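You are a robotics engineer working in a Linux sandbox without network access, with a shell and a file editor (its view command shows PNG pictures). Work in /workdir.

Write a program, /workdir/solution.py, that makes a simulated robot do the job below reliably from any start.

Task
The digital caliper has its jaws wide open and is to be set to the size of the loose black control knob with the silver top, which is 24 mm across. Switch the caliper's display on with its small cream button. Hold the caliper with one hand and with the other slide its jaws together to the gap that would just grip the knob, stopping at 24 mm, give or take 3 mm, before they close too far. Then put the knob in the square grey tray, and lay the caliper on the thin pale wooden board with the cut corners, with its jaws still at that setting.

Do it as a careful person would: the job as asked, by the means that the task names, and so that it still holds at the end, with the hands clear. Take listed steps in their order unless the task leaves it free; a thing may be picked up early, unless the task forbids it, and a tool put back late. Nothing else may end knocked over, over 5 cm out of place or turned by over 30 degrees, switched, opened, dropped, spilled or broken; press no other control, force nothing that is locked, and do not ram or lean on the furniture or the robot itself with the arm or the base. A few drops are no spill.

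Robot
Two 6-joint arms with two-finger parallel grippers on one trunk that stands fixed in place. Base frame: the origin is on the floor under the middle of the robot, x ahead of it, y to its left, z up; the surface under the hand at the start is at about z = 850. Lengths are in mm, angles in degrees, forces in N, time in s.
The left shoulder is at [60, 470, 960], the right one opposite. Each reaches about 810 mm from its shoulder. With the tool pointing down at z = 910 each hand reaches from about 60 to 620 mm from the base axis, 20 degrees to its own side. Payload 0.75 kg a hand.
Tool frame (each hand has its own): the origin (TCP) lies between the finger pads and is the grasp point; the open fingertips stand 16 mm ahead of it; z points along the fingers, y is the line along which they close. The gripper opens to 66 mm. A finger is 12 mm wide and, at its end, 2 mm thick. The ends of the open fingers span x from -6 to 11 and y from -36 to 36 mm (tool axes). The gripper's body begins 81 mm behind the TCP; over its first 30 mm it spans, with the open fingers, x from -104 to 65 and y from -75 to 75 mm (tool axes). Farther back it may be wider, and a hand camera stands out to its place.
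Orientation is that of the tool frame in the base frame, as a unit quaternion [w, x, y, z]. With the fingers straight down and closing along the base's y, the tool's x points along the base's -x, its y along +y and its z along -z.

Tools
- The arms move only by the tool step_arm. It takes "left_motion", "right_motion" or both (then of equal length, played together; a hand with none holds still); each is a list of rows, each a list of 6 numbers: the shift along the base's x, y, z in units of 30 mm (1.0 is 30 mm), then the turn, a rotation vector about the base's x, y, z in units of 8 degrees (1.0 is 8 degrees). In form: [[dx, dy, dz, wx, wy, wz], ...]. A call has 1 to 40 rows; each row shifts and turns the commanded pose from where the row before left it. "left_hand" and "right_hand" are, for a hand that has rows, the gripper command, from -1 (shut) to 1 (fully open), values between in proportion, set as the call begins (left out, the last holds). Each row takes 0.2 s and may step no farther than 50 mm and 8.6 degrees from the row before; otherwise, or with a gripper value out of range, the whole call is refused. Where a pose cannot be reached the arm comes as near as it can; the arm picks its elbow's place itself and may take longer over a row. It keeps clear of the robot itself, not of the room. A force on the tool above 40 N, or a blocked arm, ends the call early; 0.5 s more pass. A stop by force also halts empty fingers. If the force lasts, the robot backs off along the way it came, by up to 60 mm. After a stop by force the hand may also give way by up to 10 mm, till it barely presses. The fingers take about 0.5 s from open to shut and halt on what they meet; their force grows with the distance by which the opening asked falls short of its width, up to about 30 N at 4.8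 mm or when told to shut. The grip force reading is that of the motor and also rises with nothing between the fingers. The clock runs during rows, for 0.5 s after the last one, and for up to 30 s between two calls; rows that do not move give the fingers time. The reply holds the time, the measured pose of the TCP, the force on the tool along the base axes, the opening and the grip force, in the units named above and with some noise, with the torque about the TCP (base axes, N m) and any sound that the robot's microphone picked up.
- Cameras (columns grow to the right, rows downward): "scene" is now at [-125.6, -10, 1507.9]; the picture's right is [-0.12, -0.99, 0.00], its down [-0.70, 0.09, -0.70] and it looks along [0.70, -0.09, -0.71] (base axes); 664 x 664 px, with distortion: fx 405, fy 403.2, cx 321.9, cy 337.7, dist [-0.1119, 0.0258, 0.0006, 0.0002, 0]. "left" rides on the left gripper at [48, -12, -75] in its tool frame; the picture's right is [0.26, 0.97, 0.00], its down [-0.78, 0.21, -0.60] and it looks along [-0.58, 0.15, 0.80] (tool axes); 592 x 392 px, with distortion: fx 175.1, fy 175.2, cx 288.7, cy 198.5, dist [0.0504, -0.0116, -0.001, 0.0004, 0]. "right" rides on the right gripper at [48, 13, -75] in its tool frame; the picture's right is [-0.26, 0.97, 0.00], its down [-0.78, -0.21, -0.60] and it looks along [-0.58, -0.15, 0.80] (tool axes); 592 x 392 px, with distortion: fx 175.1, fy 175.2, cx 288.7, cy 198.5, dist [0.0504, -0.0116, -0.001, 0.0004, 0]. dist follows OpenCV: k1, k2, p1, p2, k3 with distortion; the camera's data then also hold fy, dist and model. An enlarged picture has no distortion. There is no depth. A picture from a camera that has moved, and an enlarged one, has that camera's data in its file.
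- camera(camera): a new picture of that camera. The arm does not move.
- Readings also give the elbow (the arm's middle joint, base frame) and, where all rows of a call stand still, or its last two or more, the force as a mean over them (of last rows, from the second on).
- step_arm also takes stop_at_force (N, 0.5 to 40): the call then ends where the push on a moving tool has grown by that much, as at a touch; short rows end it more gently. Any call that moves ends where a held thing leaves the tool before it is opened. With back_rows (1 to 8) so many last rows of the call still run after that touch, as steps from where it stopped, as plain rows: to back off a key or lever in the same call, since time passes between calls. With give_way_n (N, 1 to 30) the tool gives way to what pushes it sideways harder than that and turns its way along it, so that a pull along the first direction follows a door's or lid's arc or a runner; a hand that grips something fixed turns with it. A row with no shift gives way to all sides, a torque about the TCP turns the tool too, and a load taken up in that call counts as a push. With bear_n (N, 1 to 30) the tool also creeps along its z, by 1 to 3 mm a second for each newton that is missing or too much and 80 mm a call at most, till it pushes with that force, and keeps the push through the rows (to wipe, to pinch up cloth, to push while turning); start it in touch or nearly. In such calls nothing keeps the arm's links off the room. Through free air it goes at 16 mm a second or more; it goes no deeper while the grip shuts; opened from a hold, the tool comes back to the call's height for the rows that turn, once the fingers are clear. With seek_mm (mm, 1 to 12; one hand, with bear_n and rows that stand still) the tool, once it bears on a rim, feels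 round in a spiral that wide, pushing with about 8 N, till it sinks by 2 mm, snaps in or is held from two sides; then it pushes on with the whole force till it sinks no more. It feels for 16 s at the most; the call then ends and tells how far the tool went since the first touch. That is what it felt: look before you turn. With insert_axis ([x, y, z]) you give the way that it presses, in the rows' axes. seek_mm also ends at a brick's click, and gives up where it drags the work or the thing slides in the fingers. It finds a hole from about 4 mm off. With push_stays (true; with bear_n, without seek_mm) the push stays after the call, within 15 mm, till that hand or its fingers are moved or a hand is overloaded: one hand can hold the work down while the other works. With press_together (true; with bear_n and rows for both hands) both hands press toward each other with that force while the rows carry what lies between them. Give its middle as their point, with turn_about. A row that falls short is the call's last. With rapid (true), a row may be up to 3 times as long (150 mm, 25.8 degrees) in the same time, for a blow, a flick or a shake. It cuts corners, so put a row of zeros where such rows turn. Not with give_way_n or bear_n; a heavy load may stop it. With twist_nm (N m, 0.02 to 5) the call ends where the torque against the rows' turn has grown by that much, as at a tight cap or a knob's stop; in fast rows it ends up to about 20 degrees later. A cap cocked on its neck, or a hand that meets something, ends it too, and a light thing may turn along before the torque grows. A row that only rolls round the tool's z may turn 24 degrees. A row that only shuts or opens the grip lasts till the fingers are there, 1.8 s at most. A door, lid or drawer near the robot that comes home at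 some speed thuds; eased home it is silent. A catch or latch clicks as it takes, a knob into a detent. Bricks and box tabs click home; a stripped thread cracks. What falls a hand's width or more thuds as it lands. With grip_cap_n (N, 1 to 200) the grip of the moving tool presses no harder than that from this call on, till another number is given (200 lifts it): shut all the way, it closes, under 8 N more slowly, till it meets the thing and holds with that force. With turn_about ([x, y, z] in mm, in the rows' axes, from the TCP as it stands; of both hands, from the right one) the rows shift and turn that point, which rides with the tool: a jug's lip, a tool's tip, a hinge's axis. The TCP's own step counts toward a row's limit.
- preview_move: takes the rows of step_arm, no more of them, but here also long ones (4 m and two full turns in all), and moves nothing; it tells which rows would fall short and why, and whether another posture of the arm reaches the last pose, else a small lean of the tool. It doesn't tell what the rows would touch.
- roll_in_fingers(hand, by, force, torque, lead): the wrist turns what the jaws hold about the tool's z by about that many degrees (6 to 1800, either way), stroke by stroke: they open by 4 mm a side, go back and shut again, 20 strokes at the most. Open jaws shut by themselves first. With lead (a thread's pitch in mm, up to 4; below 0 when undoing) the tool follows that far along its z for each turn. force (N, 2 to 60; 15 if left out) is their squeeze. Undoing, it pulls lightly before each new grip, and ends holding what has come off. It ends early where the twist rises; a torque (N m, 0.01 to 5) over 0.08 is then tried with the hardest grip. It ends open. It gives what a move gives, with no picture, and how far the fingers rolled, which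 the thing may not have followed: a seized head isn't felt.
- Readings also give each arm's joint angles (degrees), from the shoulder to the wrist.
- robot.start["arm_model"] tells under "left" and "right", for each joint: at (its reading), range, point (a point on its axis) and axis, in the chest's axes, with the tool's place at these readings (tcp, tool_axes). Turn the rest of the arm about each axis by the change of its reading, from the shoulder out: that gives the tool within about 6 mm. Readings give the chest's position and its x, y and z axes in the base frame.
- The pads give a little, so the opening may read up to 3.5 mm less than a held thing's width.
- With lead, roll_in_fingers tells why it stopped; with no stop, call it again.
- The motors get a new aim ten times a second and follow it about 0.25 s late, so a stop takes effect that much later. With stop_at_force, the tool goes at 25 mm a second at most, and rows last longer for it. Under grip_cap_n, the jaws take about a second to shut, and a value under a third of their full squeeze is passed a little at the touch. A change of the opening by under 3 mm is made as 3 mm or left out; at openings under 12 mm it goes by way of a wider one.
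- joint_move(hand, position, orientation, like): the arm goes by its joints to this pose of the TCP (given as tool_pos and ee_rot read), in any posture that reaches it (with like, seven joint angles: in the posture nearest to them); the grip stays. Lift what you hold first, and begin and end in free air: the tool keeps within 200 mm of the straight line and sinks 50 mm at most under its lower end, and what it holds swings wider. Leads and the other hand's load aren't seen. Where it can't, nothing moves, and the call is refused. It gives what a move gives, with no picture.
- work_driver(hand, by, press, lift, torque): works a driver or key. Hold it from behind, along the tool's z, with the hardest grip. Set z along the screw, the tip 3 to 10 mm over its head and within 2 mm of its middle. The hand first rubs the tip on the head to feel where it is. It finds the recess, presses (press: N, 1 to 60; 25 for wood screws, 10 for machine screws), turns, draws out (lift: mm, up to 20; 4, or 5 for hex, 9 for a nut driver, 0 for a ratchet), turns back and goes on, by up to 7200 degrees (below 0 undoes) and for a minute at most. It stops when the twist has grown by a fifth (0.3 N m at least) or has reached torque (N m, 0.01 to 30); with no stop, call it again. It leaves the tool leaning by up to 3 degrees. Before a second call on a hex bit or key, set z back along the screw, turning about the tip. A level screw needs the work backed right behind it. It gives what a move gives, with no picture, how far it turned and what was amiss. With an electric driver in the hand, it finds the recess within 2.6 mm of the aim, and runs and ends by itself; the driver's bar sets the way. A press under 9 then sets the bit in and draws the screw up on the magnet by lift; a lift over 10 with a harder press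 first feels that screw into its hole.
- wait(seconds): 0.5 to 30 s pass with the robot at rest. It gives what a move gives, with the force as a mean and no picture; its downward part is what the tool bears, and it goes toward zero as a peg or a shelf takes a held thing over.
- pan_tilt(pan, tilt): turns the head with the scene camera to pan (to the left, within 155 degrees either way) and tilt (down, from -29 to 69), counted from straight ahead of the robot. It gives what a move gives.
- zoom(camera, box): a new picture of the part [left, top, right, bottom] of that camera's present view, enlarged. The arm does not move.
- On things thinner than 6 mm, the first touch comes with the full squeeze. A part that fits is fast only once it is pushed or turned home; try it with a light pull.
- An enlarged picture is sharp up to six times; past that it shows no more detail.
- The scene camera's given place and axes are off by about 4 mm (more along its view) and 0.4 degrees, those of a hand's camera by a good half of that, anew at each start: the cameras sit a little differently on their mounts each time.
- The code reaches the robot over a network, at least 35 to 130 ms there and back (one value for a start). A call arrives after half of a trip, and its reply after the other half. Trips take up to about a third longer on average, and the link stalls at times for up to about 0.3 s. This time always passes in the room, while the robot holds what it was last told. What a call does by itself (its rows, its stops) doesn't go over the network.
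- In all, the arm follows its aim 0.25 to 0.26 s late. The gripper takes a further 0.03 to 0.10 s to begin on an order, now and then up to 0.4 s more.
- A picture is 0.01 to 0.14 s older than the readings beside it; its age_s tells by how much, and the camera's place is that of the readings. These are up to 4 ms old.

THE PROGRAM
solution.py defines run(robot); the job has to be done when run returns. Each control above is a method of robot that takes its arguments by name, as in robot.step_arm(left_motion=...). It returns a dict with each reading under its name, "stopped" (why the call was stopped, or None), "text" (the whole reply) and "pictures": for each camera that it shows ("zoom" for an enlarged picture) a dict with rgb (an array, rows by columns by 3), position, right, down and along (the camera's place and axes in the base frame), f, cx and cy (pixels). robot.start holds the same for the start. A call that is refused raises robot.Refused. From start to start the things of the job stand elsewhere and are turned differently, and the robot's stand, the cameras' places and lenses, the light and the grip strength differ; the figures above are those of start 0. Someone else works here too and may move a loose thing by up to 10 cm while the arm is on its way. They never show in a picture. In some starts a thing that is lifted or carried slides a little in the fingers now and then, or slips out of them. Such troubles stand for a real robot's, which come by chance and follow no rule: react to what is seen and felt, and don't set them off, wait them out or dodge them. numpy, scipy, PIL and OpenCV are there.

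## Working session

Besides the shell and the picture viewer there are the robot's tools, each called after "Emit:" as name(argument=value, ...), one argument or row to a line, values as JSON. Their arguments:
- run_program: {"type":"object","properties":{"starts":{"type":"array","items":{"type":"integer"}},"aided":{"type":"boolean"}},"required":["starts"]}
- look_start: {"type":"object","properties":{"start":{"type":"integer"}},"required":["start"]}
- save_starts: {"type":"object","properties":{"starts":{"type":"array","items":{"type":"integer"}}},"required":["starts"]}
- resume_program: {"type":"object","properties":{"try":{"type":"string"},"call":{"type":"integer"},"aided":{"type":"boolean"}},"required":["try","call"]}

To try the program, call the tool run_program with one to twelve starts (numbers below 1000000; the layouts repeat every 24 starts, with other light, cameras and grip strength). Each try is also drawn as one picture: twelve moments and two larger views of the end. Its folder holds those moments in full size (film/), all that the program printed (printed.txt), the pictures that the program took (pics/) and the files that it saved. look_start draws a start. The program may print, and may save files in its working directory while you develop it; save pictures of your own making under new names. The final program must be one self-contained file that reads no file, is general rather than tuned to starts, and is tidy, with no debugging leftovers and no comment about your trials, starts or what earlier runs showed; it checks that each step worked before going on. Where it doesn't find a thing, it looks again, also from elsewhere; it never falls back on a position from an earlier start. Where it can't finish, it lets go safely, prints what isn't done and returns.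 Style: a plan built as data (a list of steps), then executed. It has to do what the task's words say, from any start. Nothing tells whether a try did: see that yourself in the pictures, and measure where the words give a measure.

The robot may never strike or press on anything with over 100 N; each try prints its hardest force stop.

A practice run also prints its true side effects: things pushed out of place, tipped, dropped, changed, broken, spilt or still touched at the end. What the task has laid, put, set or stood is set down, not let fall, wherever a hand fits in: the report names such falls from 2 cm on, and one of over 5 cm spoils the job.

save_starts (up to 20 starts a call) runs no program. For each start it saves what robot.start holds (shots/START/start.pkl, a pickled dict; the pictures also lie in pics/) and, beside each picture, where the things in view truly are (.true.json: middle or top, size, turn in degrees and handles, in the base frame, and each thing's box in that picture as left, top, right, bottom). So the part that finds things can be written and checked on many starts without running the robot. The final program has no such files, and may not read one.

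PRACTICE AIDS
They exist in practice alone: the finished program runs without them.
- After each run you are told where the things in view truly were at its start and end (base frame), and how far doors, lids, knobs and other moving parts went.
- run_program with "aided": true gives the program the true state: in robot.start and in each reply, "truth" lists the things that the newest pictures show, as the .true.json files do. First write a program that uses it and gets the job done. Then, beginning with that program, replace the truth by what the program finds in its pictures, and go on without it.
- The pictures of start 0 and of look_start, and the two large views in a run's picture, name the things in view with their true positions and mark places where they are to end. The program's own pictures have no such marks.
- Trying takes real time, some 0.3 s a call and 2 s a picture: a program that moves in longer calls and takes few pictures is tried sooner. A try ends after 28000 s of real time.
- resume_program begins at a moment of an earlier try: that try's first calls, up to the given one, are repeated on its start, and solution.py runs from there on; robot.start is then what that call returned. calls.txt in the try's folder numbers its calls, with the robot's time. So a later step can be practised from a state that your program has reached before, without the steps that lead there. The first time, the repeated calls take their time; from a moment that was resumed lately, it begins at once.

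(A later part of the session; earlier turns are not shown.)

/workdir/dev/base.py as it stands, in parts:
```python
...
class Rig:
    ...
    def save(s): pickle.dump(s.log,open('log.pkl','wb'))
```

Emit:
run_program(
  starts=[1020,1021,1022,1023,1024,1025,1026,1027,1028,1029,1030,1031],
)

```text
start 1020: the program ran to its end; ended at 301 s after 167 calls; force stops 0; side effects: none; picture: runs/028_start1020/film.png
truly, at the start (base frame, mm): digital caliper middle [348.0, -24.0, 853.0], turned -90.0 degrees; caliper slider middle [359.0, -20.0, 857.0], slid to 70.0 (shut 0.0, open 149.0); spare control knob middle [448.0, 84.0, 857.0], turned 71.0 degrees; grey tray top [453.0, 207.0, 854.0], turned 92.0 degrees; maple cover blank middle [356.0, -300.0, 854.0], turned 1.0 degrees; grey tray middle [453.0, 207.0, 862.0], turned 92.0 degrees; soldering jig middle [540.0, 20.0, 864.0], turned -75.0 degrees; pot nut spanner middle [480.0, 325.0, 851.0], turned -88.0 degrees; white guitar pick middle [528.0, 295.0, 851.0], turned -85.0 degrees; spare guitar neck middle [505.0, -453.0, 863.0], turned -90.0 degrees; orange guitar pick middle [528.0, 335.0, 851.0], turned -121.0 degrees; steel bridge plate middle [645.0, 10.0, 857.0], turned -98.0 degrees
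truly, at the end (base frame, mm): caliper power button middle [366.0, -281.0, 872.0], slid to -0.0 (shut 0.0, open 1.0); digital caliper middle [331.0, -312.0, 861.0], turned -136.0 degrees; caliper slider middle [374.0, -285.0, 864.0], slid to 24.2 (shut 0.0, open 149.0); spare control knob middle [455.0, 206.0, 861.0], turned 75.0 degrees; grey tray top [453.0, 207.0, 854.0], turned 92.0 degrees; maple cover blank middle [356.0, -300.0, 854.0], turned 1.0 degrees; spare guitar neck middle [505.0, -453.0, 863.0], turned -90.0 degrees; pot nut spanner middle [480.0, 325.0, 851.0], turned -88.0 degrees; brass wire brush middle [532.0, 519.0, 862.0], turned -97.0 degrees; orange guitar pick middle [528.0, 335.0, 851.0], turned -121.0 degrees; kitchen scale tare button middle [594.0, -425.0, 869.0], slid to -0.0 (shut 0.0, open 2.0); long fret stone middle [575.0, -535.0, 856.0], turned -86.0 degrees; white guitar pick middle [528.0, 295.0, 851.0], turned -85.0 degrees; grey tray middle [453.0, 207.0, 862.0], turned 92.0 degrees; yoghurt cup middle [584.0, 595.0, 877.0], turned -160.0 degrees; green screwdriver middle [568.0, -695.0, 858.0], turned -85.0 degrees
truly, parts that move: caliper slider slides from 0 (shut) to 149 (open) mm: 70 at the start, 24.2 to 73.6 on the way, 24.2 at the end; bass tone knob turns from 0 (shut) to 300 (open) degrees: 250 at the start, 250 to 250 on the way, 250 at the end; caliper power button slides from 0 (shut) to 1 (open) mm: -0 at the start, -0 to 1 on the way, -0 at the end; amplifier volume knob turns from 0 (shut) to 300 (open) degrees: 0 at the start, 0 to 0 on the way, 0 at the end; kitchen scale tare button slides from 0 (shut) to 2 (open) mm: -0 at the start, -0 to -0 on the way, -0 at the end; filter pointer knob turns from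 0 (shut) to 150 (open) degrees: 135 at the start, 135 to 135 on the way, 135 at the end
Next: switch the caliper's display on.
Beginning again: the caliper is not where it was.
Next: switch the caliper's display on.
Next: slide the jaws to the knob's size.
Next: put the knob in the tray.
Next: lay the caliper on the board.
The job is done.

start 1021: the program ran to its end; ended at 274 s after 149 calls; force stops 0; side effects: none; picture: runs/028_start1021/film.png
truly, at the start (base frame, mm): digital caliper middle [347.0, -24.0, 853.0], turned -90.0 degrees; caliper slider middle [359.0, -20.0, 857.0], slid to 70.0 (shut 0.0, open 149.0); spare control knob middle [449.0, 93.0, 857.0], turned 58.0 degrees; grey tray top [461.0, 195.0, 854.0], turned -100.0 degrees; maple cover blank middle [311.0, -246.0, 854.0], turned 154.0 degrees; grey tray middle [461.0, 195.0, 862.0], turned -100.0 degrees; pot nut spanner middle [480.0, 325.0, 851.0], turned -88.0 degrees; soldering jig middle [540.0, 20.0, 864.0], turned -75.0 degrees; white guitar pick middle [528.0, 295.0, 851.0], turned -86.0 degrees; orange guitar pick middle [528.0, 335.0, 851.0], turned -122.0 degrees; amplifier volume knob middle [720.0, 278.0, 1053.0], turned to 0.0 degrees (shut 0.0, open 300.0); silver jack plug middle [708.0, 324.0, 1053.0], turned -90.0 degrees; steel bridge plate middle [645.0, 10.0, 857.0], turned -98.0 degrees
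truly, at the end (base frame, mm): caliper power button middle [288.0, -216.0, 872.0], slid to -0.0 (shut 0.0, open 1.0); digital caliper middle [313.0, -256.0, 861.0], turned -56.0 degrees; caliper slider middle [295.0, -209.0, 864.0], slid to 24.9 (shut 0.0, open 149.0); spare control knob middle [460.0, 195.0, 861.0], turned 61.0 degrees; grey tray top [461.0, 195.0, 854.0], turned -100.0 degrees; maple cover blank middle [311.0, -245.0, 854.0], turned 154.0 degrees; spare guitar neck middle [505.0, -453.0, 863.0], turned -90.0 degrees; pot nut spanner middle [480.0, 325.0, 851.0], turned -88.0 degrees; brass wire brush middle [532.0, 519.0, 862.0], turned -98.0 degrees; orange guitar pick middle [528.0, 335.0, 851.0], turned -122.0 degrees; kitchen scale tare button middle [594.0, -425.0, 869.0], slid to -0.0 (shut 0.0, open 2.0); long fret stone middle [575.0, -535.0, 856.0], turned -86.0 degrees; white guitar pick middle [528.0, 295.0, 851.0], turned -86.0 degrees; grey tray middle [461.0, 195.0, 862.0], turned -100.0 degrees; yoghurt cup middle [584.0, 594.0, 877.0], turned -160.0 degrees; green screwdriver middle [568.0, -695.0, 858.0], turned -85.0 degrees
truly, parts that move: caliper slider slides from 0 (shut) to 149 (open) mm: 70 at the start, 24.9 to 72.2 on the way, 24.9 at the end; amplifier volume knob turns from 0 (shut) to 300 (open) degrees: 0 at the start, 0 to 0 on the way, 0 at the end; filter pointer knob turns from 0 (shut) to 150 (open) degrees: 135 at the start, 135 to 135 on the way, 135 at the end; bass tone knob turns from 0 (shut) to 300 (open) degrees: 250 at the start, 250 to 250 on the way, 250 at the end; kitchen scale tare button slides from 0 (shut) to 2 (open) mm: -0 at the start, -0 to -0 on the way, -0 at the end; caliper power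 button slides from 0 (shut) to 1 (open) mm: -0 at the start, -0 to 1 on the way, -0 at the end
Next: switch the caliper's display on.
Next: slide the jaws to the knob's size.
Next: put the knob in the tray.
Next: lay the caliper on the board.
The job is done.

start 1022: the program ran to its end; ended at 338 s after 179 calls; force stops 0; side effects: none; picture: runs/028_start1022/film.png
truly, at the start (base frame, mm): digital caliper middle [389.0, -23.0, 853.0], turned -118.0 degrees; caliper slider middle [400.0, -25.0, 857.0], slid to 70.0 (shut 0.0, open 149.0); spare control knob middle [504.0, 108.0, 857.0], turned -160.0 degrees; grey tray top [587.0, 148.0, 854.0], turned -88.0 degrees; maple cover blank middle [347.0, -283.0, 854.0], turned -149.0 degrees; grey tray middle [587.0, 148.0, 862.0], turned -88.0 degrees; soldering jig middle [590.0, 20.0, 864.0], turned -75.0 degrees; pot nut spanner middle [530.0, 325.0, 851.0], turned -88.0 degrees; white guitar pick middle [578.0, 295.0, 851.0], turned -86.0 degrees
truly, at the end (base frame, mm): caliper power button middle [360.0, -261.0, 872.0], slid to -0.0 (shut 0.0, open 1.0); digital caliper middle [325.0, -294.0, 861.0], turned -134.0 degrees; caliper slider middle [368.0, -266.0, 864.0], slid to 24.0 (shut 0.0, open 149.0); spare control knob middle [587.0, 151.0, 861.0], turned -165.0 degrees; grey tray top [587.0, 148.0, 854.0], turned -88.0 degrees; maple cover blank middle [347.0, -283.0, 854.0], turned -149.0 degrees; spare guitar neck middle [555.0, -453.0, 863.0], turned -90.0 degrees; pot nut spanner middle [530.0, 325.0, 851.0], turned -88.0 degrees; brass wire brush middle [582.0, 519.0, 862.0], turned -98.0 degrees; orange guitar pick middle [578.0, 335.0, 851.0], turned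 -122.0 degrees; white guitar pick middle [578.0, 295.0, 851.0], turned -86.0 degrees; long fret stone middle [625.0, -535.0, 856.0], turned -86.0 degrees; kitchen scale tare button middle [644.0, -425.0, 869.0], slid to -0.0 (shut 0.0, open 2.0); plastic template middle [359.0, 660.0, 731.0], turned -90.0 degrees; yoghurt cup middle [634.0, 594.0, 877.0], turned -160.0 degrees; green screwdriver middle [618.0, -695.0, 858.0], turned -85.0 degrees
truly, parts that move: caliper slider slides from 0 (shut) to 149 (open) mm: 70 at the start, 23.8 to 72.1 on the way, 24 at the end; caliper power button slides from 0 (shut) to 1 (open) mm: -0 at the start, -0 to 1 on the way, -0 at the end; amplifier volume knob turns from 0 (shut) to 300 (open) degrees: 0 at the start, 0 to 0 on the way, 0 at the end; kitchen scale tare button slides from 0 (shut) to 2 (open) mm: -0 at the start, -0 to -0 on the way, -0 at the end; filter pointer knob turns from 0 (shut) to 150 (open) degrees: 135 at the start, 135 to 135 on the way, 135 at the end
Next: switch the caliper's display on.
Next: slide the jaws to the knob's size.
Next: slide the jaws to the knob's size.
Next: put the knob in the tray.
Next: lay the caliper on the board.
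The job is done.

start 1023: the program ran to its end; ended at 326 s after 180 calls; force stops 0; side effects: none; picture: runs/028_start1023/film.png
truly, at the start (base frame, mm): digital caliper middle [382.0, -91.0, 853.0], turned -81.0 degrees; caliper slider middle [393.0, -86.0, 857.0], slid to 70.0 (shut 0.0, open 149.0); spare control knob middle [496.0, 59.0, 857.0], turned -169.0 degrees; grey tray top [600.0, 111.0, 854.0], turned -66.0 degrees; maple cover blank middle [375.0, -341.0, 854.0], turned -39.0 degrees; soldering jig middle [590.0, -30.0, 864.0], turned -75.0 degrees; grey tray middle [600.0, 111.0, 862.0], turned -66.0 degrees; pot nut spanner middle [530.0, 275.0, 851.0], turned -88.0 degrees; spare guitar neck middle [555.0, -503.0, 863.0], turned -90.0 degrees; white guitar pick middle [578.0, 245.0, 851.0], turned -85.0 degrees; kitchen scale tare button middle [644.0, -475.0, 869.0], slid to -0.0 (shut 0.0, open 2.0); orange guitar pick middle [578.0, 285.0, 851.0], turned -121.0 degrees
truly, at the end (base frame, mm): caliper power button middle [366.0, -308.0, 872.0], slid to -0.0 (shut 0.0, open 1.0); digital caliper middle [380.0, -353.0, 861.0], turned -69.0 degrees; caliper slider middle [373.0, -303.0, 864.0], slid to 24.4 (shut 0.0, open 149.0); spare control knob middle [602.0, 105.0, 861.0], turned -167.0 degrees; grey tray top [600.0, 111.0, 854.0], turned -66.0 degrees; maple cover blank middle [375.0, -340.0, 854.0], turned -39.0 degrees; spare guitar neck middle [555.0, -503.0, 863.0], turned -90.0 degrees; brass wire brush middle [582.0, 469.0, 862.0], turned -97.0 degrees; pot nut spanner middle [530.0, 275.0, 851.0], turned -88.0 degrees; plastic template middle [358.0, 610.0, 731.0], turned -90.0 degrees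; orange guitar pick middle [578.0, 285.0, 851.0], turned -121.0 degrees; kitchen scale tare button middle [644.0, -475.0, 869.0], slid to -0.0 (shut 0.0, open 2.0); yoghurt cup middle [634.0, 545.0, 877.0], turned -160.0 degrees; filter pointer knob middle [618.0, 625.0, 894.0], turned to 135.0 degrees (shut 0.0, open 150.0); white guitar pick middle [578.0, 245.0, 851.0], turned -85.0 degrees; long fret stone middle [625.0, -585.0, 856.0], turned -86.0 degrees
truly, parts that move: caliper slider slides from 0 (shut) to 149 (open) mm: 70 at the start, 24.4 to 71.4 on the way, 24.4 at the end; kitchen scale tare button slides from 0 (shut) to 2 (open) mm: -0 at the start, -0 to -0 on the way, -0 at the end; filter pointer knob turns from 0 (shut) to 150 (open) degrees: 135 at the start, 135 to 135 on the way, 135 at the end; bass tone knob turns from 0 (shut) to 300 (open) degrees: 250 at the start, 250 to 250 on the way, 250 at the end; caliper power button slides from 0 (shut) to 1 (open) mm: -0 at the start, -0 to 1 on the way, -0 at the end; amplifier volume knob turns from 0 (shut) to 300 (open) degrees: 0 at the start, 0 to 0 on the way, 0 at the end
Next: switch the caliper's display on.
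Next: slide the jaws to the knob's size.
Next: put the knob in the tray.
Next: lay the caliper on the board.
Beginning again: the caliper is not where it was.
Next: lay the caliper on the board.
The job is done.

start 1024: the program ran to its end; ended at 268 s after 147 calls; force stops 0; side effects: none; picture: runs/028_start1024/film.png
truly, at the start (base frame, mm): digital caliper middle [351.0, -69.0, 853.0], turned -71.0 degrees; caliper slider middle [360.0, -62.0, 857.0], slid to 70.0 (shut 0.0, open 149.0); spare control knob middle [464.0, 51.0, 857.0], turned -120.0 degrees; grey tray top [499.0, 138.0, 854.0], turned -8.0 degrees; maple cover blank middle [279.0, -294.0, 854.0], turned 44.0 degrees; grey tray middle [499.0, 138.0, 862.0], turned -8.0 degrees; pot nut spanner middle [480.0, 275.0, 851.0], turned -88.0 degrees; soldering jig middle [540.0, -30.0, 864.0], turned -75.0 degrees; white guitar pick middle [528.0, 245.0, 851.0], turned -86.0 degrees; orange guitar pick middle [528.0, 285.0, 851.0], turned -122.0 degrees
truly, at the end (base frame, mm): caliper power button middle [283.0, -269.0, 872.0], slid to -0.0 (shut 0.0, open 1.0); digital caliper middle [258.0, -309.0, 861.0], turned -120.0 degrees; caliper slider middle [292.0, -272.0, 864.0], slid to 24.7 (shut 0.0, open 149.0); spare control knob middle [505.0, 136.0, 861.0], turned -123.0 degrees; grey tray top [500.0, 137.0, 854.0], turned -8.0 degrees; maple cover blank middle [274.0, -291.0, 854.0], turned 45.0 degrees; spare guitar neck middle [505.0, -503.0, 863.0], turned -90.0 degrees; brass wire brush middle [532.0, 469.0, 862.0], turned -98.0 degrees; pot nut spanner middle [480.0, 275.0, 851.0], turned -88.0 degrees; kitchen scale tare button middle [594.0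, -475.0, 869.0], slid to -0.0 (shut 0.0, open 2.0); orange guitar pick middle [528.0, 285.0, 851.0], turned -122.0 degrees; yoghurt cup middle [584.0, 544.0, 877.0], turned -160.0 degrees; long fret stone middle [575.0, -585.0, 856.0], turned -86.0 degrees; white guitar pick middle [528.0, 245.0, 851.0], turned -86.0 degrees; plastic template middle [309.0, 610.0, 731.0], turned -90.0 degrees; green screwdriver middle [568.0, -745.0, 858.0], turned -85.0 degrees
truly, parts that move: caliper slider slides from 0 (shut) to 149 (open) mm: 70 at the start, 24.7 to 74.4 on the way, 24.7 at the end; filter pointer knob turns from 0 (shut) to 150 (open) degrees: 135 at the start, 135 to 135 on the way, 135 at the end; kitchen scale tare button slides from 0 (shut) to 2 (open) mm: -0 at the start, -0 to -0 on the way, -0 at the end; caliper power button slides from 0 (shut) to 1 (open) mm: -0 at the start, -0 to 1 on the way, -0 at the end; bass boost knob turns from 0 (shut) to 300 (open) degrees: 20 at the start, 20 to 20 on the way, 20 at the end; amplifier volume knob turns from 0 (shut) to 300 (open) degrees: 0 at the start, 0 to 0 on the way, 0 at the end
Next: switch the caliper's display on.
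Next: slide the jaws to the knob's size.
Next: put the knob in the tray.
Next: lay the caliper on the board.
The job is done.

start 1025: the program ran to its end; ended at 285 s after 150 calls; force stops 0; side effects: none; picture: runs/028_start1025/film.png
truly, at the start (base frame, mm): digital caliper middle [348.0, -24.0, 853.0], turned -90.0 degrees; caliper slider middle [359.0, -20.0, 857.0], slid to 70.0 (shut 0.0, open 149.0); spare control knob middle [446.0, 84.0, 857.0], turned -53.0 degrees; grey tray top [461.0, 188.0, 854.0], turned -124.0 degrees; maple cover blank middle [348.0, -283.0, 854.0], turned -7.0 degrees; grey tray middle [461.0, 188.0, 862.0], turned -124.0 degrees; soldering jig middle [540.0, 20.0, 864.0], turned -75.0 degrees; pot nut spanner middle [480.0, 325.0, 851.0], turned -88.0 degrees; white guitar pick middle [528.0, 295.0, 851.0], turned -85.0 degrees; spare guitar neck middle [505.0, -453.0, 863.0], turned -90.0 degrees; orange guitar pick middle [528.0, 335.0, 851.0], turned -121.0 degrees; kitchen scale tare button middle [594.0, -425.0, 869.0], slid to -0.0 (shut 0.0, open 2.0)
truly, at the end (base frame, mm): caliper power button middle [326.0, -251.0, 872.0], slid to -0.0 (shut 0.0, open 1.0); digital caliper middle [343.0, -295.0, 861.0], turned -66.0 degrees; caliper slider middle [333.0, -245.0, 864.0], slid to 24.8 (shut 0.0, open 149.0); spare control knob middle [470.0, 186.0, 861.0], turned -50.0 degrees; grey tray top [461.0, 188.0, 854.0], turned -124.0 degrees; maple cover blank middle [348.0, -283.0, 854.0], turned -6.0 degrees; spare guitar neck middle [505.0, -453.0, 863.0], turned -90.0 degrees; pot nut spanner middle [480.0, 325.0, 851.0], turned -88.0 degrees; brass wire brush middle [532.0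, 519.0, 862.0], turned -97.0 degrees; orange guitar pick middle [528.0, 335.0, 851.0], turned -121.0 degrees; white guitar pick middle [528.0, 295.0, 851.0], turned -85.0 degrees; kitchen scale tare button middle [594.0, -425.0, 869.0], slid to -0.0 (shut 0.0, open 2.0); long fret stone middle [575.0, -535.0, 856.0], turned -86.0 degrees; grey tray middle [461.0, 188.0, 862.0], turned -124.0 degrees; yoghurt cup middle [584.0, 595.0, 877.0], turned -160.0 degrees; filter pointer knob middle [568.0, 675.0, 894.0], turned to 135.0 degrees (shut 0.0, open 150.0)
truly, parts that move: caliper slider slides from 0 (shut) to 149 (open) mm: 70 at the start, 24.8 to 72.6 on the way, 24.8 at the end; kitchen scale tare button slides from 0 (shut) to 2 (open) mm: -0 at the start, -0 to -0 on the way, -0 at the end; caliper power button slides from 0 (shut) to 1 (open) mm: -0 at the start, -0 to 1 on the way, -0 at the end; filter pointer knob turns from 0 (shut) to 150 (open) degrees: 135 at the start, 135 to 135 on the way, 135 at the end; amplifier volume knob turns from 0 (shut) to 300 (open) degrees: 0 at the start, 0 to 0 on the way, 0 at the end
Next: switch the caliper's display on.
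Next: slide the jaws to the knob's size.
Next: put the knob in the tray.
Next: lay the caliper on the board.
The job is done.

start 1026: the program ran to its end; ended at 280 s after 152 calls; force stops 0; side effects: none; picture: runs/028_start1026/film.png
truly, at the start (base frame, mm): digital caliper middle [347.0, -24.0, 853.0], turned -90.0 degrees; caliper slider middle [359.0, -20.0, 857.0], slid to 70.0 (shut 0.0, open 149.0); spare control knob middle [447.0, 81.0, 857.0], turned -137.0 degrees; grey tray top [536.0, 200.0, 854.0], turned -13.0 degrees; maple cover blank middle [317.0, -255.0, 854.0], turned -107.0 degrees; soldering jig middle [540.0, 20.0, 864.0], turned -75.0 degrees; grey tray middle [536.0, 200.0, 862.0], turned -13.0 degrees; pot nut spanner middle [480.0, 325.0, 851.0], turned -88.0 degrees; white guitar pick middle [528.0, 295.0, 851.0], turned -86.0 degrees; orange guitar pick middle [528.0, 335.0, 851.0], turned -122.0 degrees
truly, at the end (base frame, mm): caliper power button middle [327.0, -221.0, 872.0], slid to -0.0 (shut 0.0, open 1.0); digital caliper middle [311.0, -266.0, 861.0], turned -107.0 degrees; caliper slider middle [336.0, -221.0, 864.0], slid to 23.6 (shut 0.0, open 149.0); spare control knob middle [536.0, 198.0, 861.0], turned -133.0 degrees; grey tray top [536.0, 200.0, 854.0], turned -13.0 degrees; maple cover blank middle [318.0, -255.0, 854.0], turned -108.0 degrees; spare guitar neck middle [505.0, -453.0, 863.0], turned -90.0 degrees; pot nut spanner middle [480.0, 325.0, 851.0], turned -88.0 degrees; brass wire brush middle [532.0, 519.0, 862.0], turned -98.0 degrees; orange guitar pick middle [528.0, 335.0, 851.0], turned -122.0 degrees; kitchen scale tare button middle [594.0, -425.0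, 869.0], slid to -0.0 (shut 0.0, open 2.0); long fret stone middle [575.0, -535.0, 856.0], turned -86.0 degrees; white guitar pick middle [528.0, 295.0, 851.0], turned -86.0 degrees; yoghurt cup middle [584.0, 594.0, 877.0], turned -160.0 degrees; green screwdriver middle [568.0, -695.0, 858.0], turned -85.0 degrees; plastic template middle [309.0, 660.0, 731.0], turned -90.0 degrees
truly, parts that move: caliper slider slides from 0 (shut) to 149 (open) mm: 70 at the start, 23.6 to 73.3 on the way, 23.6 at the end; filter pointer knob turns from 0 (shut) to 150 (open) degrees: 135 at the start, 135 to 135 on the way, 135 at the end; bass tone knob turns from 0 (shut) to 300 (open) degrees: 250 at the start, 250 to 250 on the way, 250 at the end; caliper power button slides from 0 (shut) to 1 (open) mm: -0 at the start, -0 to 1 on the way, -0 at the end; amplifier volume knob turns from 0 (shut) to 300 (open) degrees: 0 at the start, 0 to 0 on the way, 0 at the end; amplifier power switch turns from -22 (shut) to 22 (open) degrees: -22 at the start, -22 to -22 on the way, -22 at the end; kitchen scale tare button slides from 0 (shut) to 2 (open) mm: -0 at the start, -0 to -0 on the way, -0 at the end
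Next: switch the caliper's display on.
Next: slide the jaws to the knob's size.
Next: put the knob in the tray.
Next: lay the caliper on the board.
The job is done.

start 1027: the program ran to its end; ended at 300 s after 149 calls; force stops 0; side effects: none; picture: runs/028_start1027/film.png
truly, at the start (base frame, mm): digital caliper middle [349.0, -66.0, 853.0], turned -90.0 degrees; caliper slider middle [360.0, -63.0, 857.0], slid to 70.0 (shut 0.0, open 149.0); spare control knob middle [462.0, 40.0, 857.0], turned 68.0 degrees; grey tray top [519.0, 138.0, 854.0], turned 178.0 degrees; maple cover blank middle [360.0, -320.0, 854.0], turned 37.0 degrees; grey tray middle [519.0, 138.0, 862.0], turned 178.0 degrees; soldering jig middle [540.0, -30.0, 864.0], turned -75.0 degrees; pot nut spanner middle [480.0, 275.0, 851.0], turned -88.0 degrees; white guitar pick middle [528.0, 245.0, 851.0], turned -85.0 degrees; orange guitar pick middle [528.0, 285.0, 851.0], turned -121.0 degrees; steel bridge plate middle [645.0, -40.0, 857.0], turned -98.0 degrees
truly, at the end (base frame, mm): caliper power button middle [370.0, -287.0, 872.0], slid to -0.0 (shut 0.0, open 1.0); digital caliper middle [349.0, -329.0, 861.0], turned -114.0 degrees; caliper slider middle [378.0, -289.0, 864.0], slid to 24.4 (shut 0.0, open 149.0); spare control knob middle [526.0, 133.0, 861.0], turned 72.0 degrees; grey tray top [519.0, 138.0, 854.0], turned 178.0 degrees; maple cover blank middle [360.0, -320.0, 854.0], turned 37.0 degrees; spare guitar neck middle [505.0, -503.0, 863.0], turned -90.0 degrees; brass wire brush middle [532.0, 469.0, 862.0], turned -97.0 degrees; pot nut spanner middle [480.0, 275.0, 851.0], turned -88.0 degrees; kitchen scale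 tare button middle [594.0, -475.0, 869.0], slid to -0.0 (shut 0.0, open 2.0); orange guitar pick middle [528.0, 285.0, 851.0], turned -121.0 degrees; yoghurt cup middle [584.0, 545.0, 877.0], turned -160.0 degrees; long fret stone middle [575.0, -585.0, 856.0], turned -86.0 degrees; white guitar pick middle [528.0, 245.0, 851.0], turned -85.0 degrees; plastic template middle [308.0, 610.0, 731.0], turned -90.0 degrees; green screwdriver middle [568.0, -745.0, 858.0], turned -85.0 degrees
truly, parts that move: caliper slider slides from 0 (shut) to 149 (open) mm: 70 at the start, 24.4 to 71.7 on the way, 24.4 at the end; bass tone knob turns from 0 (shut) to 300 (open) degrees: 250 at the start, 250 to 250 on the way, 250 at the end; bass boost knob turns from 0 (shut) to 300 (open) degrees: 20 at the start, 20 to 20 on the way, 20 at the end; kitchen scale tare button slides from 0 (shut) to 2 (open) mm: -0 at the start, -0 to -0 on the way, -0 at the end; caliper power button slides from 0 (shut) to 1 (open) mm: -0 at the start, -0 to 1 on the way, -0 at the end; amplifier volume knob turns from 0 (shut) to 300 (open) degrees: 0 at the start, 0 to 0 on the way, 0 at the end; filter pointer knob turns from 0 (shut) to 150 (open) degrees: 135 at the start, 135 to 135 on the way, 135 at the end
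Next: switch the caliper's display on.
Next: slide the jaws to the knob's size.
Next: put the knob in the tray.
Next: lay the caliper on the board.
Beginning again: the caliper is not where it was.
Next: lay the caliper on the board.
The job is done.

start 1028: the program ran to its end; ended at 291 s after 154 calls; force stops 0; side effects: none; picture: runs/028_start1028/film.png
truly, at the start (base frame, mm): digital caliper middle [335.0, -57.0, 853.0], turned -97.0 degrees; caliper slider middle [346.0, -55.0, 857.0], slid to 70.0 (shut 0.0, open 149.0); spare control knob middle [454.0, 42.0, 857.0], turned -36.0 degrees; grey tray top [502.0, 145.0, 854.0], turned -83.0 degrees; maple cover blank middle [297.0, -299.0, 854.0], turned -11.0 degrees; grey tray middle [502.0, 145.0, 862.0], turned -83.0 degrees; soldering jig middle [540.0, -30.0, 864.0], turned -75.0 degrees; pot nut spanner middle [480.0, 275.0, 851.0], turned -88.0 degrees; white guitar pick middle [528.0, 245.0, 851.0], turned -85.0 degrees; orange guitar pick middle [528.0, 285.0, 851.0], turned -121.0 degrees
truly, at the end (base frame, mm): caliper power button middle [269.0, -264.0, 872.0], slid to -0.0 (shut 0.0, open 1.0); digital caliper middle [294.0, -303.0, 861.0], turned -54.0 degrees; caliper slider middle [275.0, -257.0, 864.0], slid to 24.8 (shut 0.0, open 149.0); spare control knob middle [502.0, 142.0, 861.0], turned -40.0 degrees; grey tray top [502.0, 145.0, 854.0], turned -83.0 degrees; maple cover blank middle [297.0, -299.0, 854.0], turned -11.0 degrees; spare guitar neck middle [505.0, -503.0, 863.0], turned -90.0 degrees; brass wire brush middle [532.0, 469.0, 862.0], turned -97.0 degrees; pot nut spanner middle [480.0, 275.0, 851.0], turned -88.0 degrees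; kitchen scale tare button middle [594.0, -475.0, 869.0], slid to -0.0 (shut 0.0, open 2.0); orange guitar pick middle [528.0, 285.0, 851.0], turned -121.0 degrees; yoghurt cup middle [584.0, 545.0, 877.0], turned -160.0 degrees; long fret stone middle [575.0, -585.0, 856.0], turned -86.0 degrees; white guitar pick middle [528.0, 245.0, 851.0], turned -85.0 degrees; plastic template middle [308.0, 610.0, 731.0], turned -90.0 degrees; green screwdriver middle [568.0, -745.0, 858.0], turned -85.0 degrees
truly, parts that move: caliper slider slides from 0 (shut) to 149 (open) mm: 70 at the start, 24.8 to 73.4 on the way, 24.8 at the end; bass tone knob turns from 0 (shut) to 300 (open) degrees: 250 at the start, 250 to 250 on the way, 250 at the end; bass boost knob turns from 0 (shut) to 300 (open) degrees: 20 at the start, 20 to 20 on the way, 20 at the end; caliper power button slides from 0 (shut) to 1 (open) mm: -0 at the start, -0 to 1 on the way, -0 at the end; amplifier volume knob turns from 0 (shut) to 300 (open) degrees: 0 at the start, 0 to 0 on the way, 0 at the end; filter pointer knob turns from 0 (shut) to 150 (open) degrees: 135 at the start, 135 to 135 on the way, 135 at the end; kitchen scale tare button slides from 0 (shut) to 2 (open) mm: -0 at the start, -0 to -0 on the way, -0 at the end
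Next: switch the caliper's display on.
Beginning again: the caliper is not where it was.
Next: switch the caliper's display on.
Next: slide the jaws to the knob's size.
Next: put the knob in the tray.
Next: lay the caliper on the board.
The job is done.

start 1029: the program ran to its end; ended at 313 s after 174 calls; force stops 0; side effects: none; picture: runs/028_start1029/film.png
truly, at the start (base frame, mm): digital caliper middle [370.0, -2.0, 853.0], turned -89.0 degrees; caliper slider middle [381.0, 2.0, 857.0], slid to 70.0 (shut 0.0, open 149.0); spare control knob middle [453.0, 81.0, 857.0], turned -89.0 degrees; grey tray top [544.0, 184.0, 854.0], turned 113.0 degrees; maple cover blank middle [392.0, -247.0, 854.0], turned -100.0 degrees; soldering jig middle [540.0, 20.0, 864.0], turned -75.0 degrees; grey tray middle [544.0, 184.0, 862.0], turned 113.0 degrees; pot nut spanner middle [480.0, 325.0, 851.0], turned -88.0 degrees; white guitar pick middle [528.0, 295.0, 851.0], turned -85.0 degrees; orange guitar pick middle [528.0, 335.0, 851.0], turned -121.0 degrees
truly, at the end (base frame, mm): caliper power button middle [397.0, -213.0, 872.0], slid to -0.0 (shut 0.0, open 1.0); digital caliper middle [387.0, -259.0, 861.0], turned -101.0 degrees; caliper slider middle [406.0, -213.0, 864.0], slid to 24.8 (shut 0.0, open 149.0); spare control knob middle [543.0, 181.0, 861.0], turned -85.0 degrees; grey tray top [545.0, 184.0, 854.0], turned 113.0 degrees; maple cover blank middle [392.0, -247.0, 854.0], turned -100.0 degrees; spare guitar neck middle [505.0, -453.0, 863.0], turned -90.0 degrees; pot nut spanner middle [480.0, 325.0, 851.0], turned -88.0 degrees; brass wire brush middle [532.0, 519.0, 862.0], turned -97.0 degrees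; orange guitar pick middle [528.0, 335.0, 851.0], turned -121.0 degrees; kitchen scale tare button middle [594.0, -425.0, 869.0], slid to -0.0 (shut 0.0, open 2.0); white guitar pick middle [528.0, 295.0, 851.0], turned -85.0 degrees; long fret stone middle [575.0, -535.0, 856.0], turned -86.0 degrees; yoghurt cup middle [584.0, 595.0, 877.0], turned -160.0 degrees; green screwdriver middle [568.0, -695.0, 858.0], turned -85.0 degrees; plastic template middle [308.0, 660.0, 731.0], turned -90.0 degrees
truly, parts that move: caliper slider slides from 0 (shut) to 149 (open) mm: 70 at the start, 24.8 to 72.4 on the way, 24.8 at the end; filter pointer knob turns from 0 (shut) to 150 (open) degrees: 135 at the start, 135 to 135 on the way, 135 at the end; bass tone knob turns from 0 (shut) to 300 (open) degrees: 250 at the start, 250 to 250 on the way, 250 at the end; caliper power button slides from 0 (shut) to 1 (open) mm: -0 at the start, -0 to 1 on the way, -0 at the end; amplifier volume knob turns from 0 (shut) to 300 (open) degrees: 0 at the start, 0 to 0 on the way, 0 at the end; kitchen scale tare button slides from 0 (shut) to 2 (open) mm: -0 at the start, -0 to -0 on the way, -0 at the end
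Next: switch the caliper's display on.
Beginning again: the caliper is not where it was.
Next: switch the caliper's display on.
Next: slide the jaws to the knob's size.
Next: put the knob in the tray.
Next: lay the caliper on the board.
The job is done.

start 1030: the program ran to its end; ended at 310 s after 165 calls; force stops 0; side effects: none; picture: runs/028_start1030/film.png
truly, at the start (base frame, mm): digital caliper middle [372.0, -17.0, 853.0], turned -87.0 degrees; caliper slider middle [383.0, -13.0, 857.0], slid to 70.0 (shut 0.0, open 149.0); spare control knob middle [450.0, 89.0, 857.0], turned 122.0 degrees; grey tray top [511.0, 200.0, 854.0], turned 172.0 degrees; maple cover blank middle [292.0, -272.0, 854.0], turned 24.0 degrees; grey tray middle [511.0, 200.0, 862.0], turned 172.0 degrees; pot nut spanner middle [480.0, 325.0, 851.0], turned -88.0 degrees; soldering jig middle [540.0, 20.0, 864.0], turned -75.0 degrees; white guitar pick middle [528.0, 295.0, 851.0], turned -85.0 degrees; orange guitar pick middle [528.0, 335.0, 851.0], turned -121.0 degrees; spare guitar neck middle [505.0, -453.0, 863.0], turned -90.0 degrees; amplifier volume knob middle [720.0, 278.0, 1053.0], turned to 0.0 degrees (shut 0.0, open 300.0); silver jack plug middle [708.0, 324.0, 1053.0], turned -90.0 degrees; steel bridge plate middle [645.0, 10.0, 857.0], turned -98.0 degrees; kitchen scale tare button middle [594.0, -425.0, 869.0], slid to -0.0 (shut 0.0, open 2.0)
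truly, at the end (base frame, mm): caliper power button middle [307.0, -250.0, 872.0], slid to -0.0 (shut 0.0, open 1.0); digital caliper middle [277.0, -287.0, 861.0], turned -126.0 degrees; caliper slider middle [315.0, -254.0, 864.0], slid to 24.1 (shut 0.0, open 149.0); spare control knob middle [513.0, 202.0, 861.0], turned 120.0 degrees; grey tray top [511.0, 200.0, 854.0], turned 172.0 degrees; maple cover blank middle [292.0, -272.0, 854.0], turned 24.0 degrees; spare guitar neck middle [505.0, -453.0, 863.0], turned -90.0 degrees; pot nut spanner middle [480.0, 325.0, 851.0], turned -88.0 degrees; brass wire brush middle [532.0, 519.0, 862.0], turned -97.0 degrees; kitchen scale tare button middle [594.0, -425.0, 869.0], slid to -0.0 (shut 0.0, open 2.0); orange guitar pick middle [528.0, 335.0, 851.0], turned -121.0 degrees; long fret stone middle [575.0, -535.0, 856.0], turned -86.0 degrees; white guitar pick middle [528.0, 295.0, 851.0], turned -85.0 degrees; yoghurt cup middle [584.0, 595.0, 877.0], turned -160.0 degrees; green screwdriver middle [568.0, -695.0, 858.0], turned -85.0 degrees; grey tray middle [511.0, 200.0, 862.0], turned 172.0 degrees
truly, parts that move: caliper slider slides from 0 (shut) to 149 (open) mm: 70 at the start, 24.1 to 72.3 on the way, 24.1 at the end; amplifier volume knob turns from 0 (shut) to 300 (open) degrees: 0 at the start, 0 to 0 on the way, 0 at the end; kitchen scale tare button slides from 0 (shut) to 2 (open) mm: -0 at the start, -0 to -0 on the way, -0 at the end; filter pointer knob turns from 0 (shut) to 150 (open) degrees: 135 at the start, 135 to 135 on the way, 135 at the end; bass tone knob turns from 0 (shut) to 300 (open) degrees: 250 at the start, 250 to 250 on the way, 250 at the end; caliper power button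 slides from 0 (shut) to 1 (open) mm: -0 at the start, -0 to 1 on the way, -0 at the end; amplifier power switch turns from -22 (shut) to 22 (open) degrees: -22 at the start, -22 to -22 on the way, -22 at the end
Next: switch the caliper's display on.
Next: slide the jaws to the knob's size.
Next: put the knob in the tray.
Next: lay the caliper on the board.
Beginning again: the caliper is not where it was.
Next: lay the caliper on the board.
The job is done.

start 1031: the program ran to its end; ended at 1513 s after 649 calls; force stops 0; side effects: none; picture: runs/028_start1031/film.png
truly, at the start (base frame, mm): digital caliper middle [347.0, -24.0, 853.0], turned -90.0 degrees; caliper slider middle [359.0, -20.0, 857.0], slid to 70.0 (shut 0.0, open 149.0); spare control knob middle [450.0, 100.0, 857.0], turned -90.0 degrees; grey tray top [484.0, 187.0, 854.0], turned 174.0 degrees; maple cover blank middle [312.0, -350.0, 854.0], turned -148.0 degrees; grey tray middle [484.0, 187.0, 862.0], turned 174.0 degrees; soldering jig middle [540.0, 20.0, 864.0], turned -75.0 degrees; pot nut spanner middle [480.0, 325.0, 851.0], turned -88.0 degrees; white guitar pick middle [528.0, 295.0, 851.0], turned -86.0 degrees; orange guitar pick middle [528.0, 335.0, 851.0], turned -122.0 degrees
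truly, at the end (base frame, mm): digital caliper middle [288.0, -355.0, 861.0], turned -133.0 degrees; caliper slider middle [330.0, -327.0, 864.0], slid to 24.4 (shut 0.0, open 149.0); spare control knob middle [486.0, 185.0, 861.0], turned -103.0 degrees; grey tray top [484.0, 187.0, 854.0], turned 174.0 degrees; maple cover blank middle [312.0, -350.0, 854.0], turned -148.0 degrees; spare guitar neck middle [505.0, -453.0, 863.0], turned -90.0 degrees; pot nut spanner middle [480.0, 325.0, 851.0], turned -88.0 degrees; brass wire brush middle [532.0, 519.0, 862.0], turned -98.0 degrees; orange guitar pick middle [528.0, 335.0, 851.0], turned -122.0 degrees; white guitar pick middle [528.0, 295.0, 851.0], turned -86.0 degrees; kitchen scale tare button middle [594.0, -425.0, 869.0], slid to -0.0 (shut 0.0, open 2.0); long fret stone middle [575.0, -535.0, 856.0], turned -86.0 degrees; yoghurt cup middle [584.0, 594.0, 877.0], turned -160.0 degrees; grey tray middle [484.0, 187.0, 862.0], turned 174.0 degrees; green screwdriver middle [568.0, -695.0, 858.0], turned -85.0 degrees; plastic template middle [309.0, 660.0, 731.0], turned -90.0 degrees
truly, parts that move: caliper slider slides from 0 (shut) to 149 (open) mm: 70 at the start, 24.4 to 73.8 on the way, 24.4 at the end; filter pointer knob turns from 0 (shut) to 150 (open) degrees: 135 at the start, 135 to 135 on the way, 135 at the end; bass tone knob turns from 0 (shut) to 300 (open) degrees: 250 at the start, 250 to 250 on the way, 250 at the end; caliper power button slides from 0 (shut) to 1 (open) mm: -0 at the start, -0 to 1 on the way, -0 at the end; amplifier volume knob turns from 0 (shut) to 300 (open) degrees: 0 at the start, 0 to 0 on the way, 0 at the end; kitchen scale tare button slides from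 0 (shut) to 2 (open) mm: -0 at the start, -0 to -0 on the way, -0 at the end
Next: switch the caliper's display on.
Next: slide the jaws to the knob's size.
Next: put the knob in the tray.
Next: lay the caliper on the board.
Beginning again: the board is nowhere to be seen.
Beginning again: the board is nowhere to be seen.
Beginning again: the board is nowhere to be seen.
Beginning again: the board is nowhere to be seen.
Beginning again: the board is nowhere to be seen.
Beginning again: the board is nowhere to be seen.
Beginning again: the board is nowhere to be seen.
Beginning again: the board is nowhere to be seen.
Beginning again: the board is nowhere to be seen.
Beginning again: the board is nowhere to be seen.
Beginning again: the board is nowhere to be seen.
Beginning again: the board is nowhere to be seen.
Beginning again: the board is nowhere to be seen.
Beginning again: the board is nowhere to be seen.
Beginning again: the board is nowhere to be seen.
Beginning again: the board is nowhere to be seen.
Beginning again: the board is nowhere to be seen.
Beginning again: the board is nowhere to be seen.
Beginning again: the board is nowhere to be seen.
Beginning again: the board is nowhere to be seen.
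Beginning again: the board is nowhere to be seen.
Beginning again: the board is nowhere to be seen.
Not done: lay the caliper on the board.
```

View /workdir/runs/028_start1031/film.png

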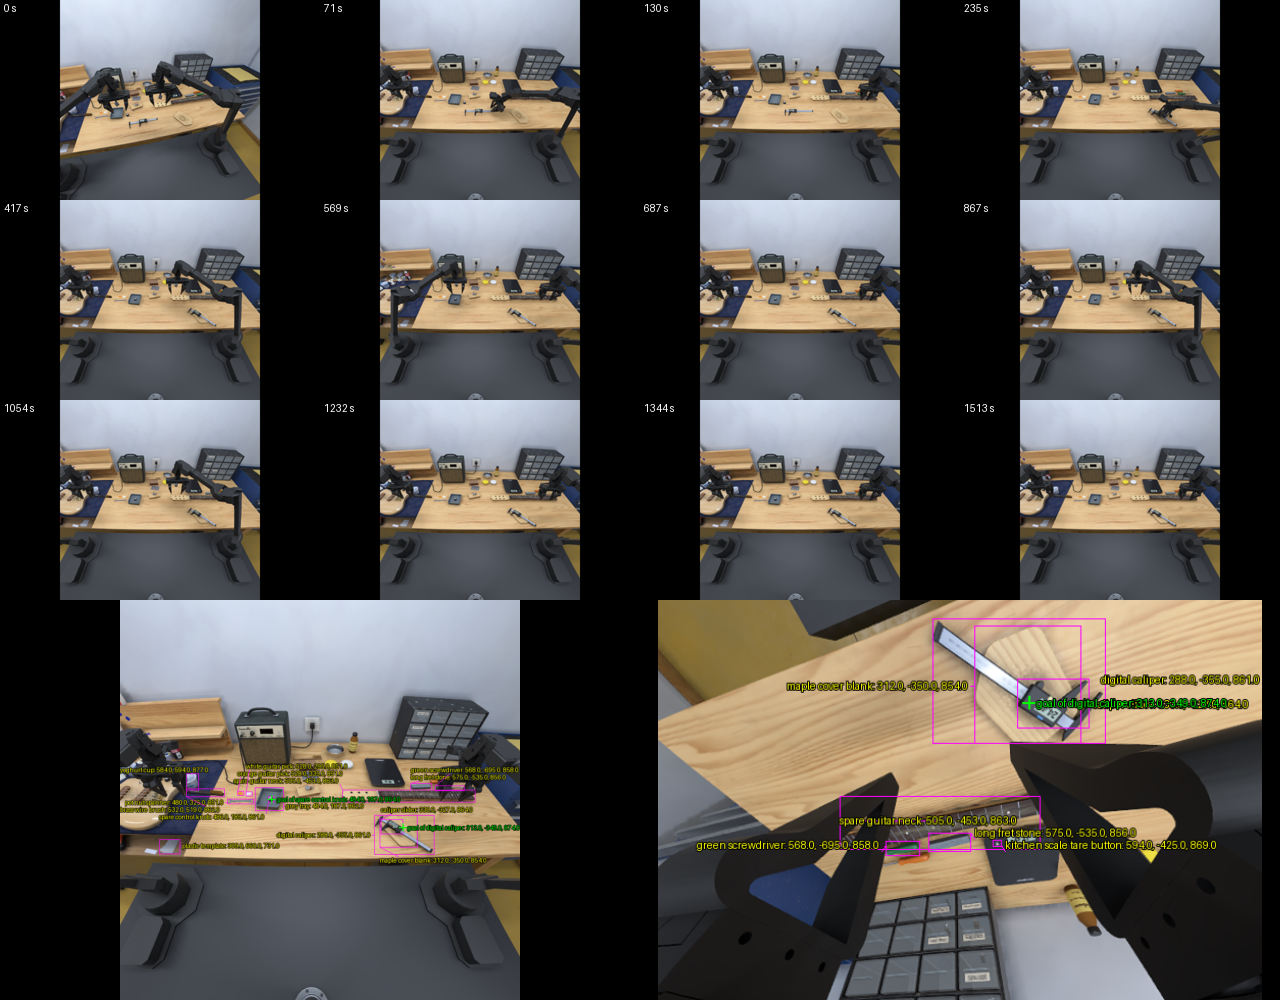

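```bash
cd /workdir; for s in 1020 1028 1029 1023 1027 1030; do echo == $s; ls runs/028_start$s/pics | grep png | tr '\n' ' ' | sed 's/.png//g'; echo; done; ls runs/028_start1031/pics | grep png | head -75| tr '\n' ' ' | sed 's/.png//g'; head -14 runs/028_start1020/calls.txt | cut -c1-160
```

```text
== 1020
000_left 000_right 000_scene 005_scene 006_zoom 010_left 014_left 019_scene 020_zoom 025_left 029_left 050_scene 051_zoom 055_right 059_right 075_left 078_left 087_left 089_left 091_left 094_left 107_scene 108_zoom 109_zoom 110_zoom 114_left 117_left 126_left 145_scene 146_zoom 147_zoom 148_zoom 149_zoom 151_zoom 154_right 158_right 189_scene 190_zoom 191_zoom 192_zoom 193_zoom 194_zoom 195_zoom 197_zoom 198_zoom 
== 1028
000_left 000_right 000_scene 005_scene 006_zoom 010_left 014_scene 015_zoom 019_left 023_left 042_scene 043_zoom 047_right 051_right 065_left 069_left 079_left 081_left 083_left 096_scene 097_zoom 098_zoom 099_zoom 103_left 106_left 117_left 137_scene 138_zoom 139_zoom 140_zoom 141_zoom 143_zoom 146_right 150_right 179_scene 180_zoom 181_zoom 182_zoom 183_zoom 
== 1029
000_left 000_right 000_scene 005_scene 006_zoom 011_left 015_left 020_scene 021_zoom 026_left 030_left 049_scene 050_zoom 055_right 059_right 074_left 078_left 086_left 089_left 091_left 093_left 106_scene 107_zoom 108_zoom 109_zoom 113_left 116_left 125_left 150_scene 151_zoom 152_zoom 153_zoom 154_zoom 155_zoom 156_zoom 157_zoom 159_zoom 162_right 166_right 200_scene 201_zoom 202_zoom 203_zoom 204_zoom 205_zoom 206_zoom 207_zoom 
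== 1023
000_left 000_right 000_scene 005_scene 006_zoom 010_left 014_left 056_scene 057_zoom 061_right 065_right 081_left 085_left 092_left 094_left 096_left 110_scene 111_zoom 112_zoom 113_zoom 117_left 120_left 129_left 154_scene 155_zoom 156_zoom 157_zoom 158_zoom 162_right 166_scene 167_zoom 168_zoom 169_zoom 170_zoom 174_right 177_right 208_scene 209_zoom 210_zoom 211_zoom 212_zoom 
== 1027
000_left 000_right 000_scene 005_scene 006_zoom 011_left 015_left 033_scene 034_zoom 038_right 042_right 058_left 062_left 068_left 070_left 072_left 086_scene 087_zoom 088_zoom 090_zoom 094_left 097_left 108_left 126_scene 127_zoom 128_zoom 129_zoom 130_zoom 134_right 138_scene 139_zoom 140_zoom 141_zoom 142_zoom 146_right 150_right 176_scene 177_zoom 178_zoom 179_zoom 180_zoom 
== 1030
000_left 000_right 000_scene 005_scene 006_zoom 011_left 015_left 035_scene 036_zoom 041_right 045_right 061_left 065_left 076_left 078_left 080_left 094_scene 095_zoom 096_zoom 097_zoom 102_left 105_left 117_left 137_scene 138_zoom 139_zoom 140_zoom 141_zoom 145_right 149_right 153_scene 154_zoom 155_zoom 156_zoom 157_zoom 161_right 165_right 193_scene 194_zoom 195_zoom 196_zoom 197_zoom 
000_left 000_right 000_scene 005_scene 006_zoom 010_left 014_left 036_scene 037_zoom 042_right 046_right 059_left 063_left 073_left 075_left 077_left 079_left 093_scene 094_zoom 095_zoom 096_zoom 101_left 104_left 114_left 133_scene 134_zoom 135_zoom 136_zoom 137_zoom 141_right 145_right 173_scene 174_zoom 175_zoom 176_zoom 177_zoom 178_zoom 180_zoom 181_zoom 182_zoom 184_left 185_zoom 187_zoom 188_zoom 189_zoom 192_right 193_zoom 195_zoom 196_zoom 197_zoom 199_scene 200_zoom 201_zoom 202_zoom 203_zoom 204_zoom 205_zoom 206_zoom 208_zoom 210_left 211_zoom 212_zoom 213_zoom 214_zoom 218_right 219_zoom 220_zoom 221_zoom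 222_zoom 225_scene 226_zoom 227_zoom 228_zoom 229_zoom 230_zoom 1 1.2 s pan_tilt
2 4.8 s step_arm
3 7.7 s step_arm
4 7.8 s camera
5 12.5 s zoom
6 20.0 s step_arm
7 21.7 s step_arm
8 21.8 s camera
9 24.2 s step_arm
10 26.2 s step_arm
11 26.2 s camera
12 29.2 s step_arm
13 33.6 s step_arm
14 34.8 s step_arm
```

```bash
cd /workdir; python3 - <<'EOF'
from PIL import Image
fs=['1020/pics/010_left','1020/pics/014_left','1020/pics/025_left','1028/pics/010_left','1028/pics/019_left','1029/pics/015_left','1023/pics/162_right','1023/pics/174_right','1029/pics/011_left','1027/pics/134_right','1030/pics/145_right','1030/pics/149_right']
ims=[Image.open('runs/028_start'+f+'.png').convert('RGB') for f in fs]
W=Image.new('RGB',(592*3,392*4))
for k,i in enumerate(ims): W.paste(i,((k%3)*592,(k//3)*392))
W.save('/tmp/m.png')
EOF
```

```text
(no output)
```

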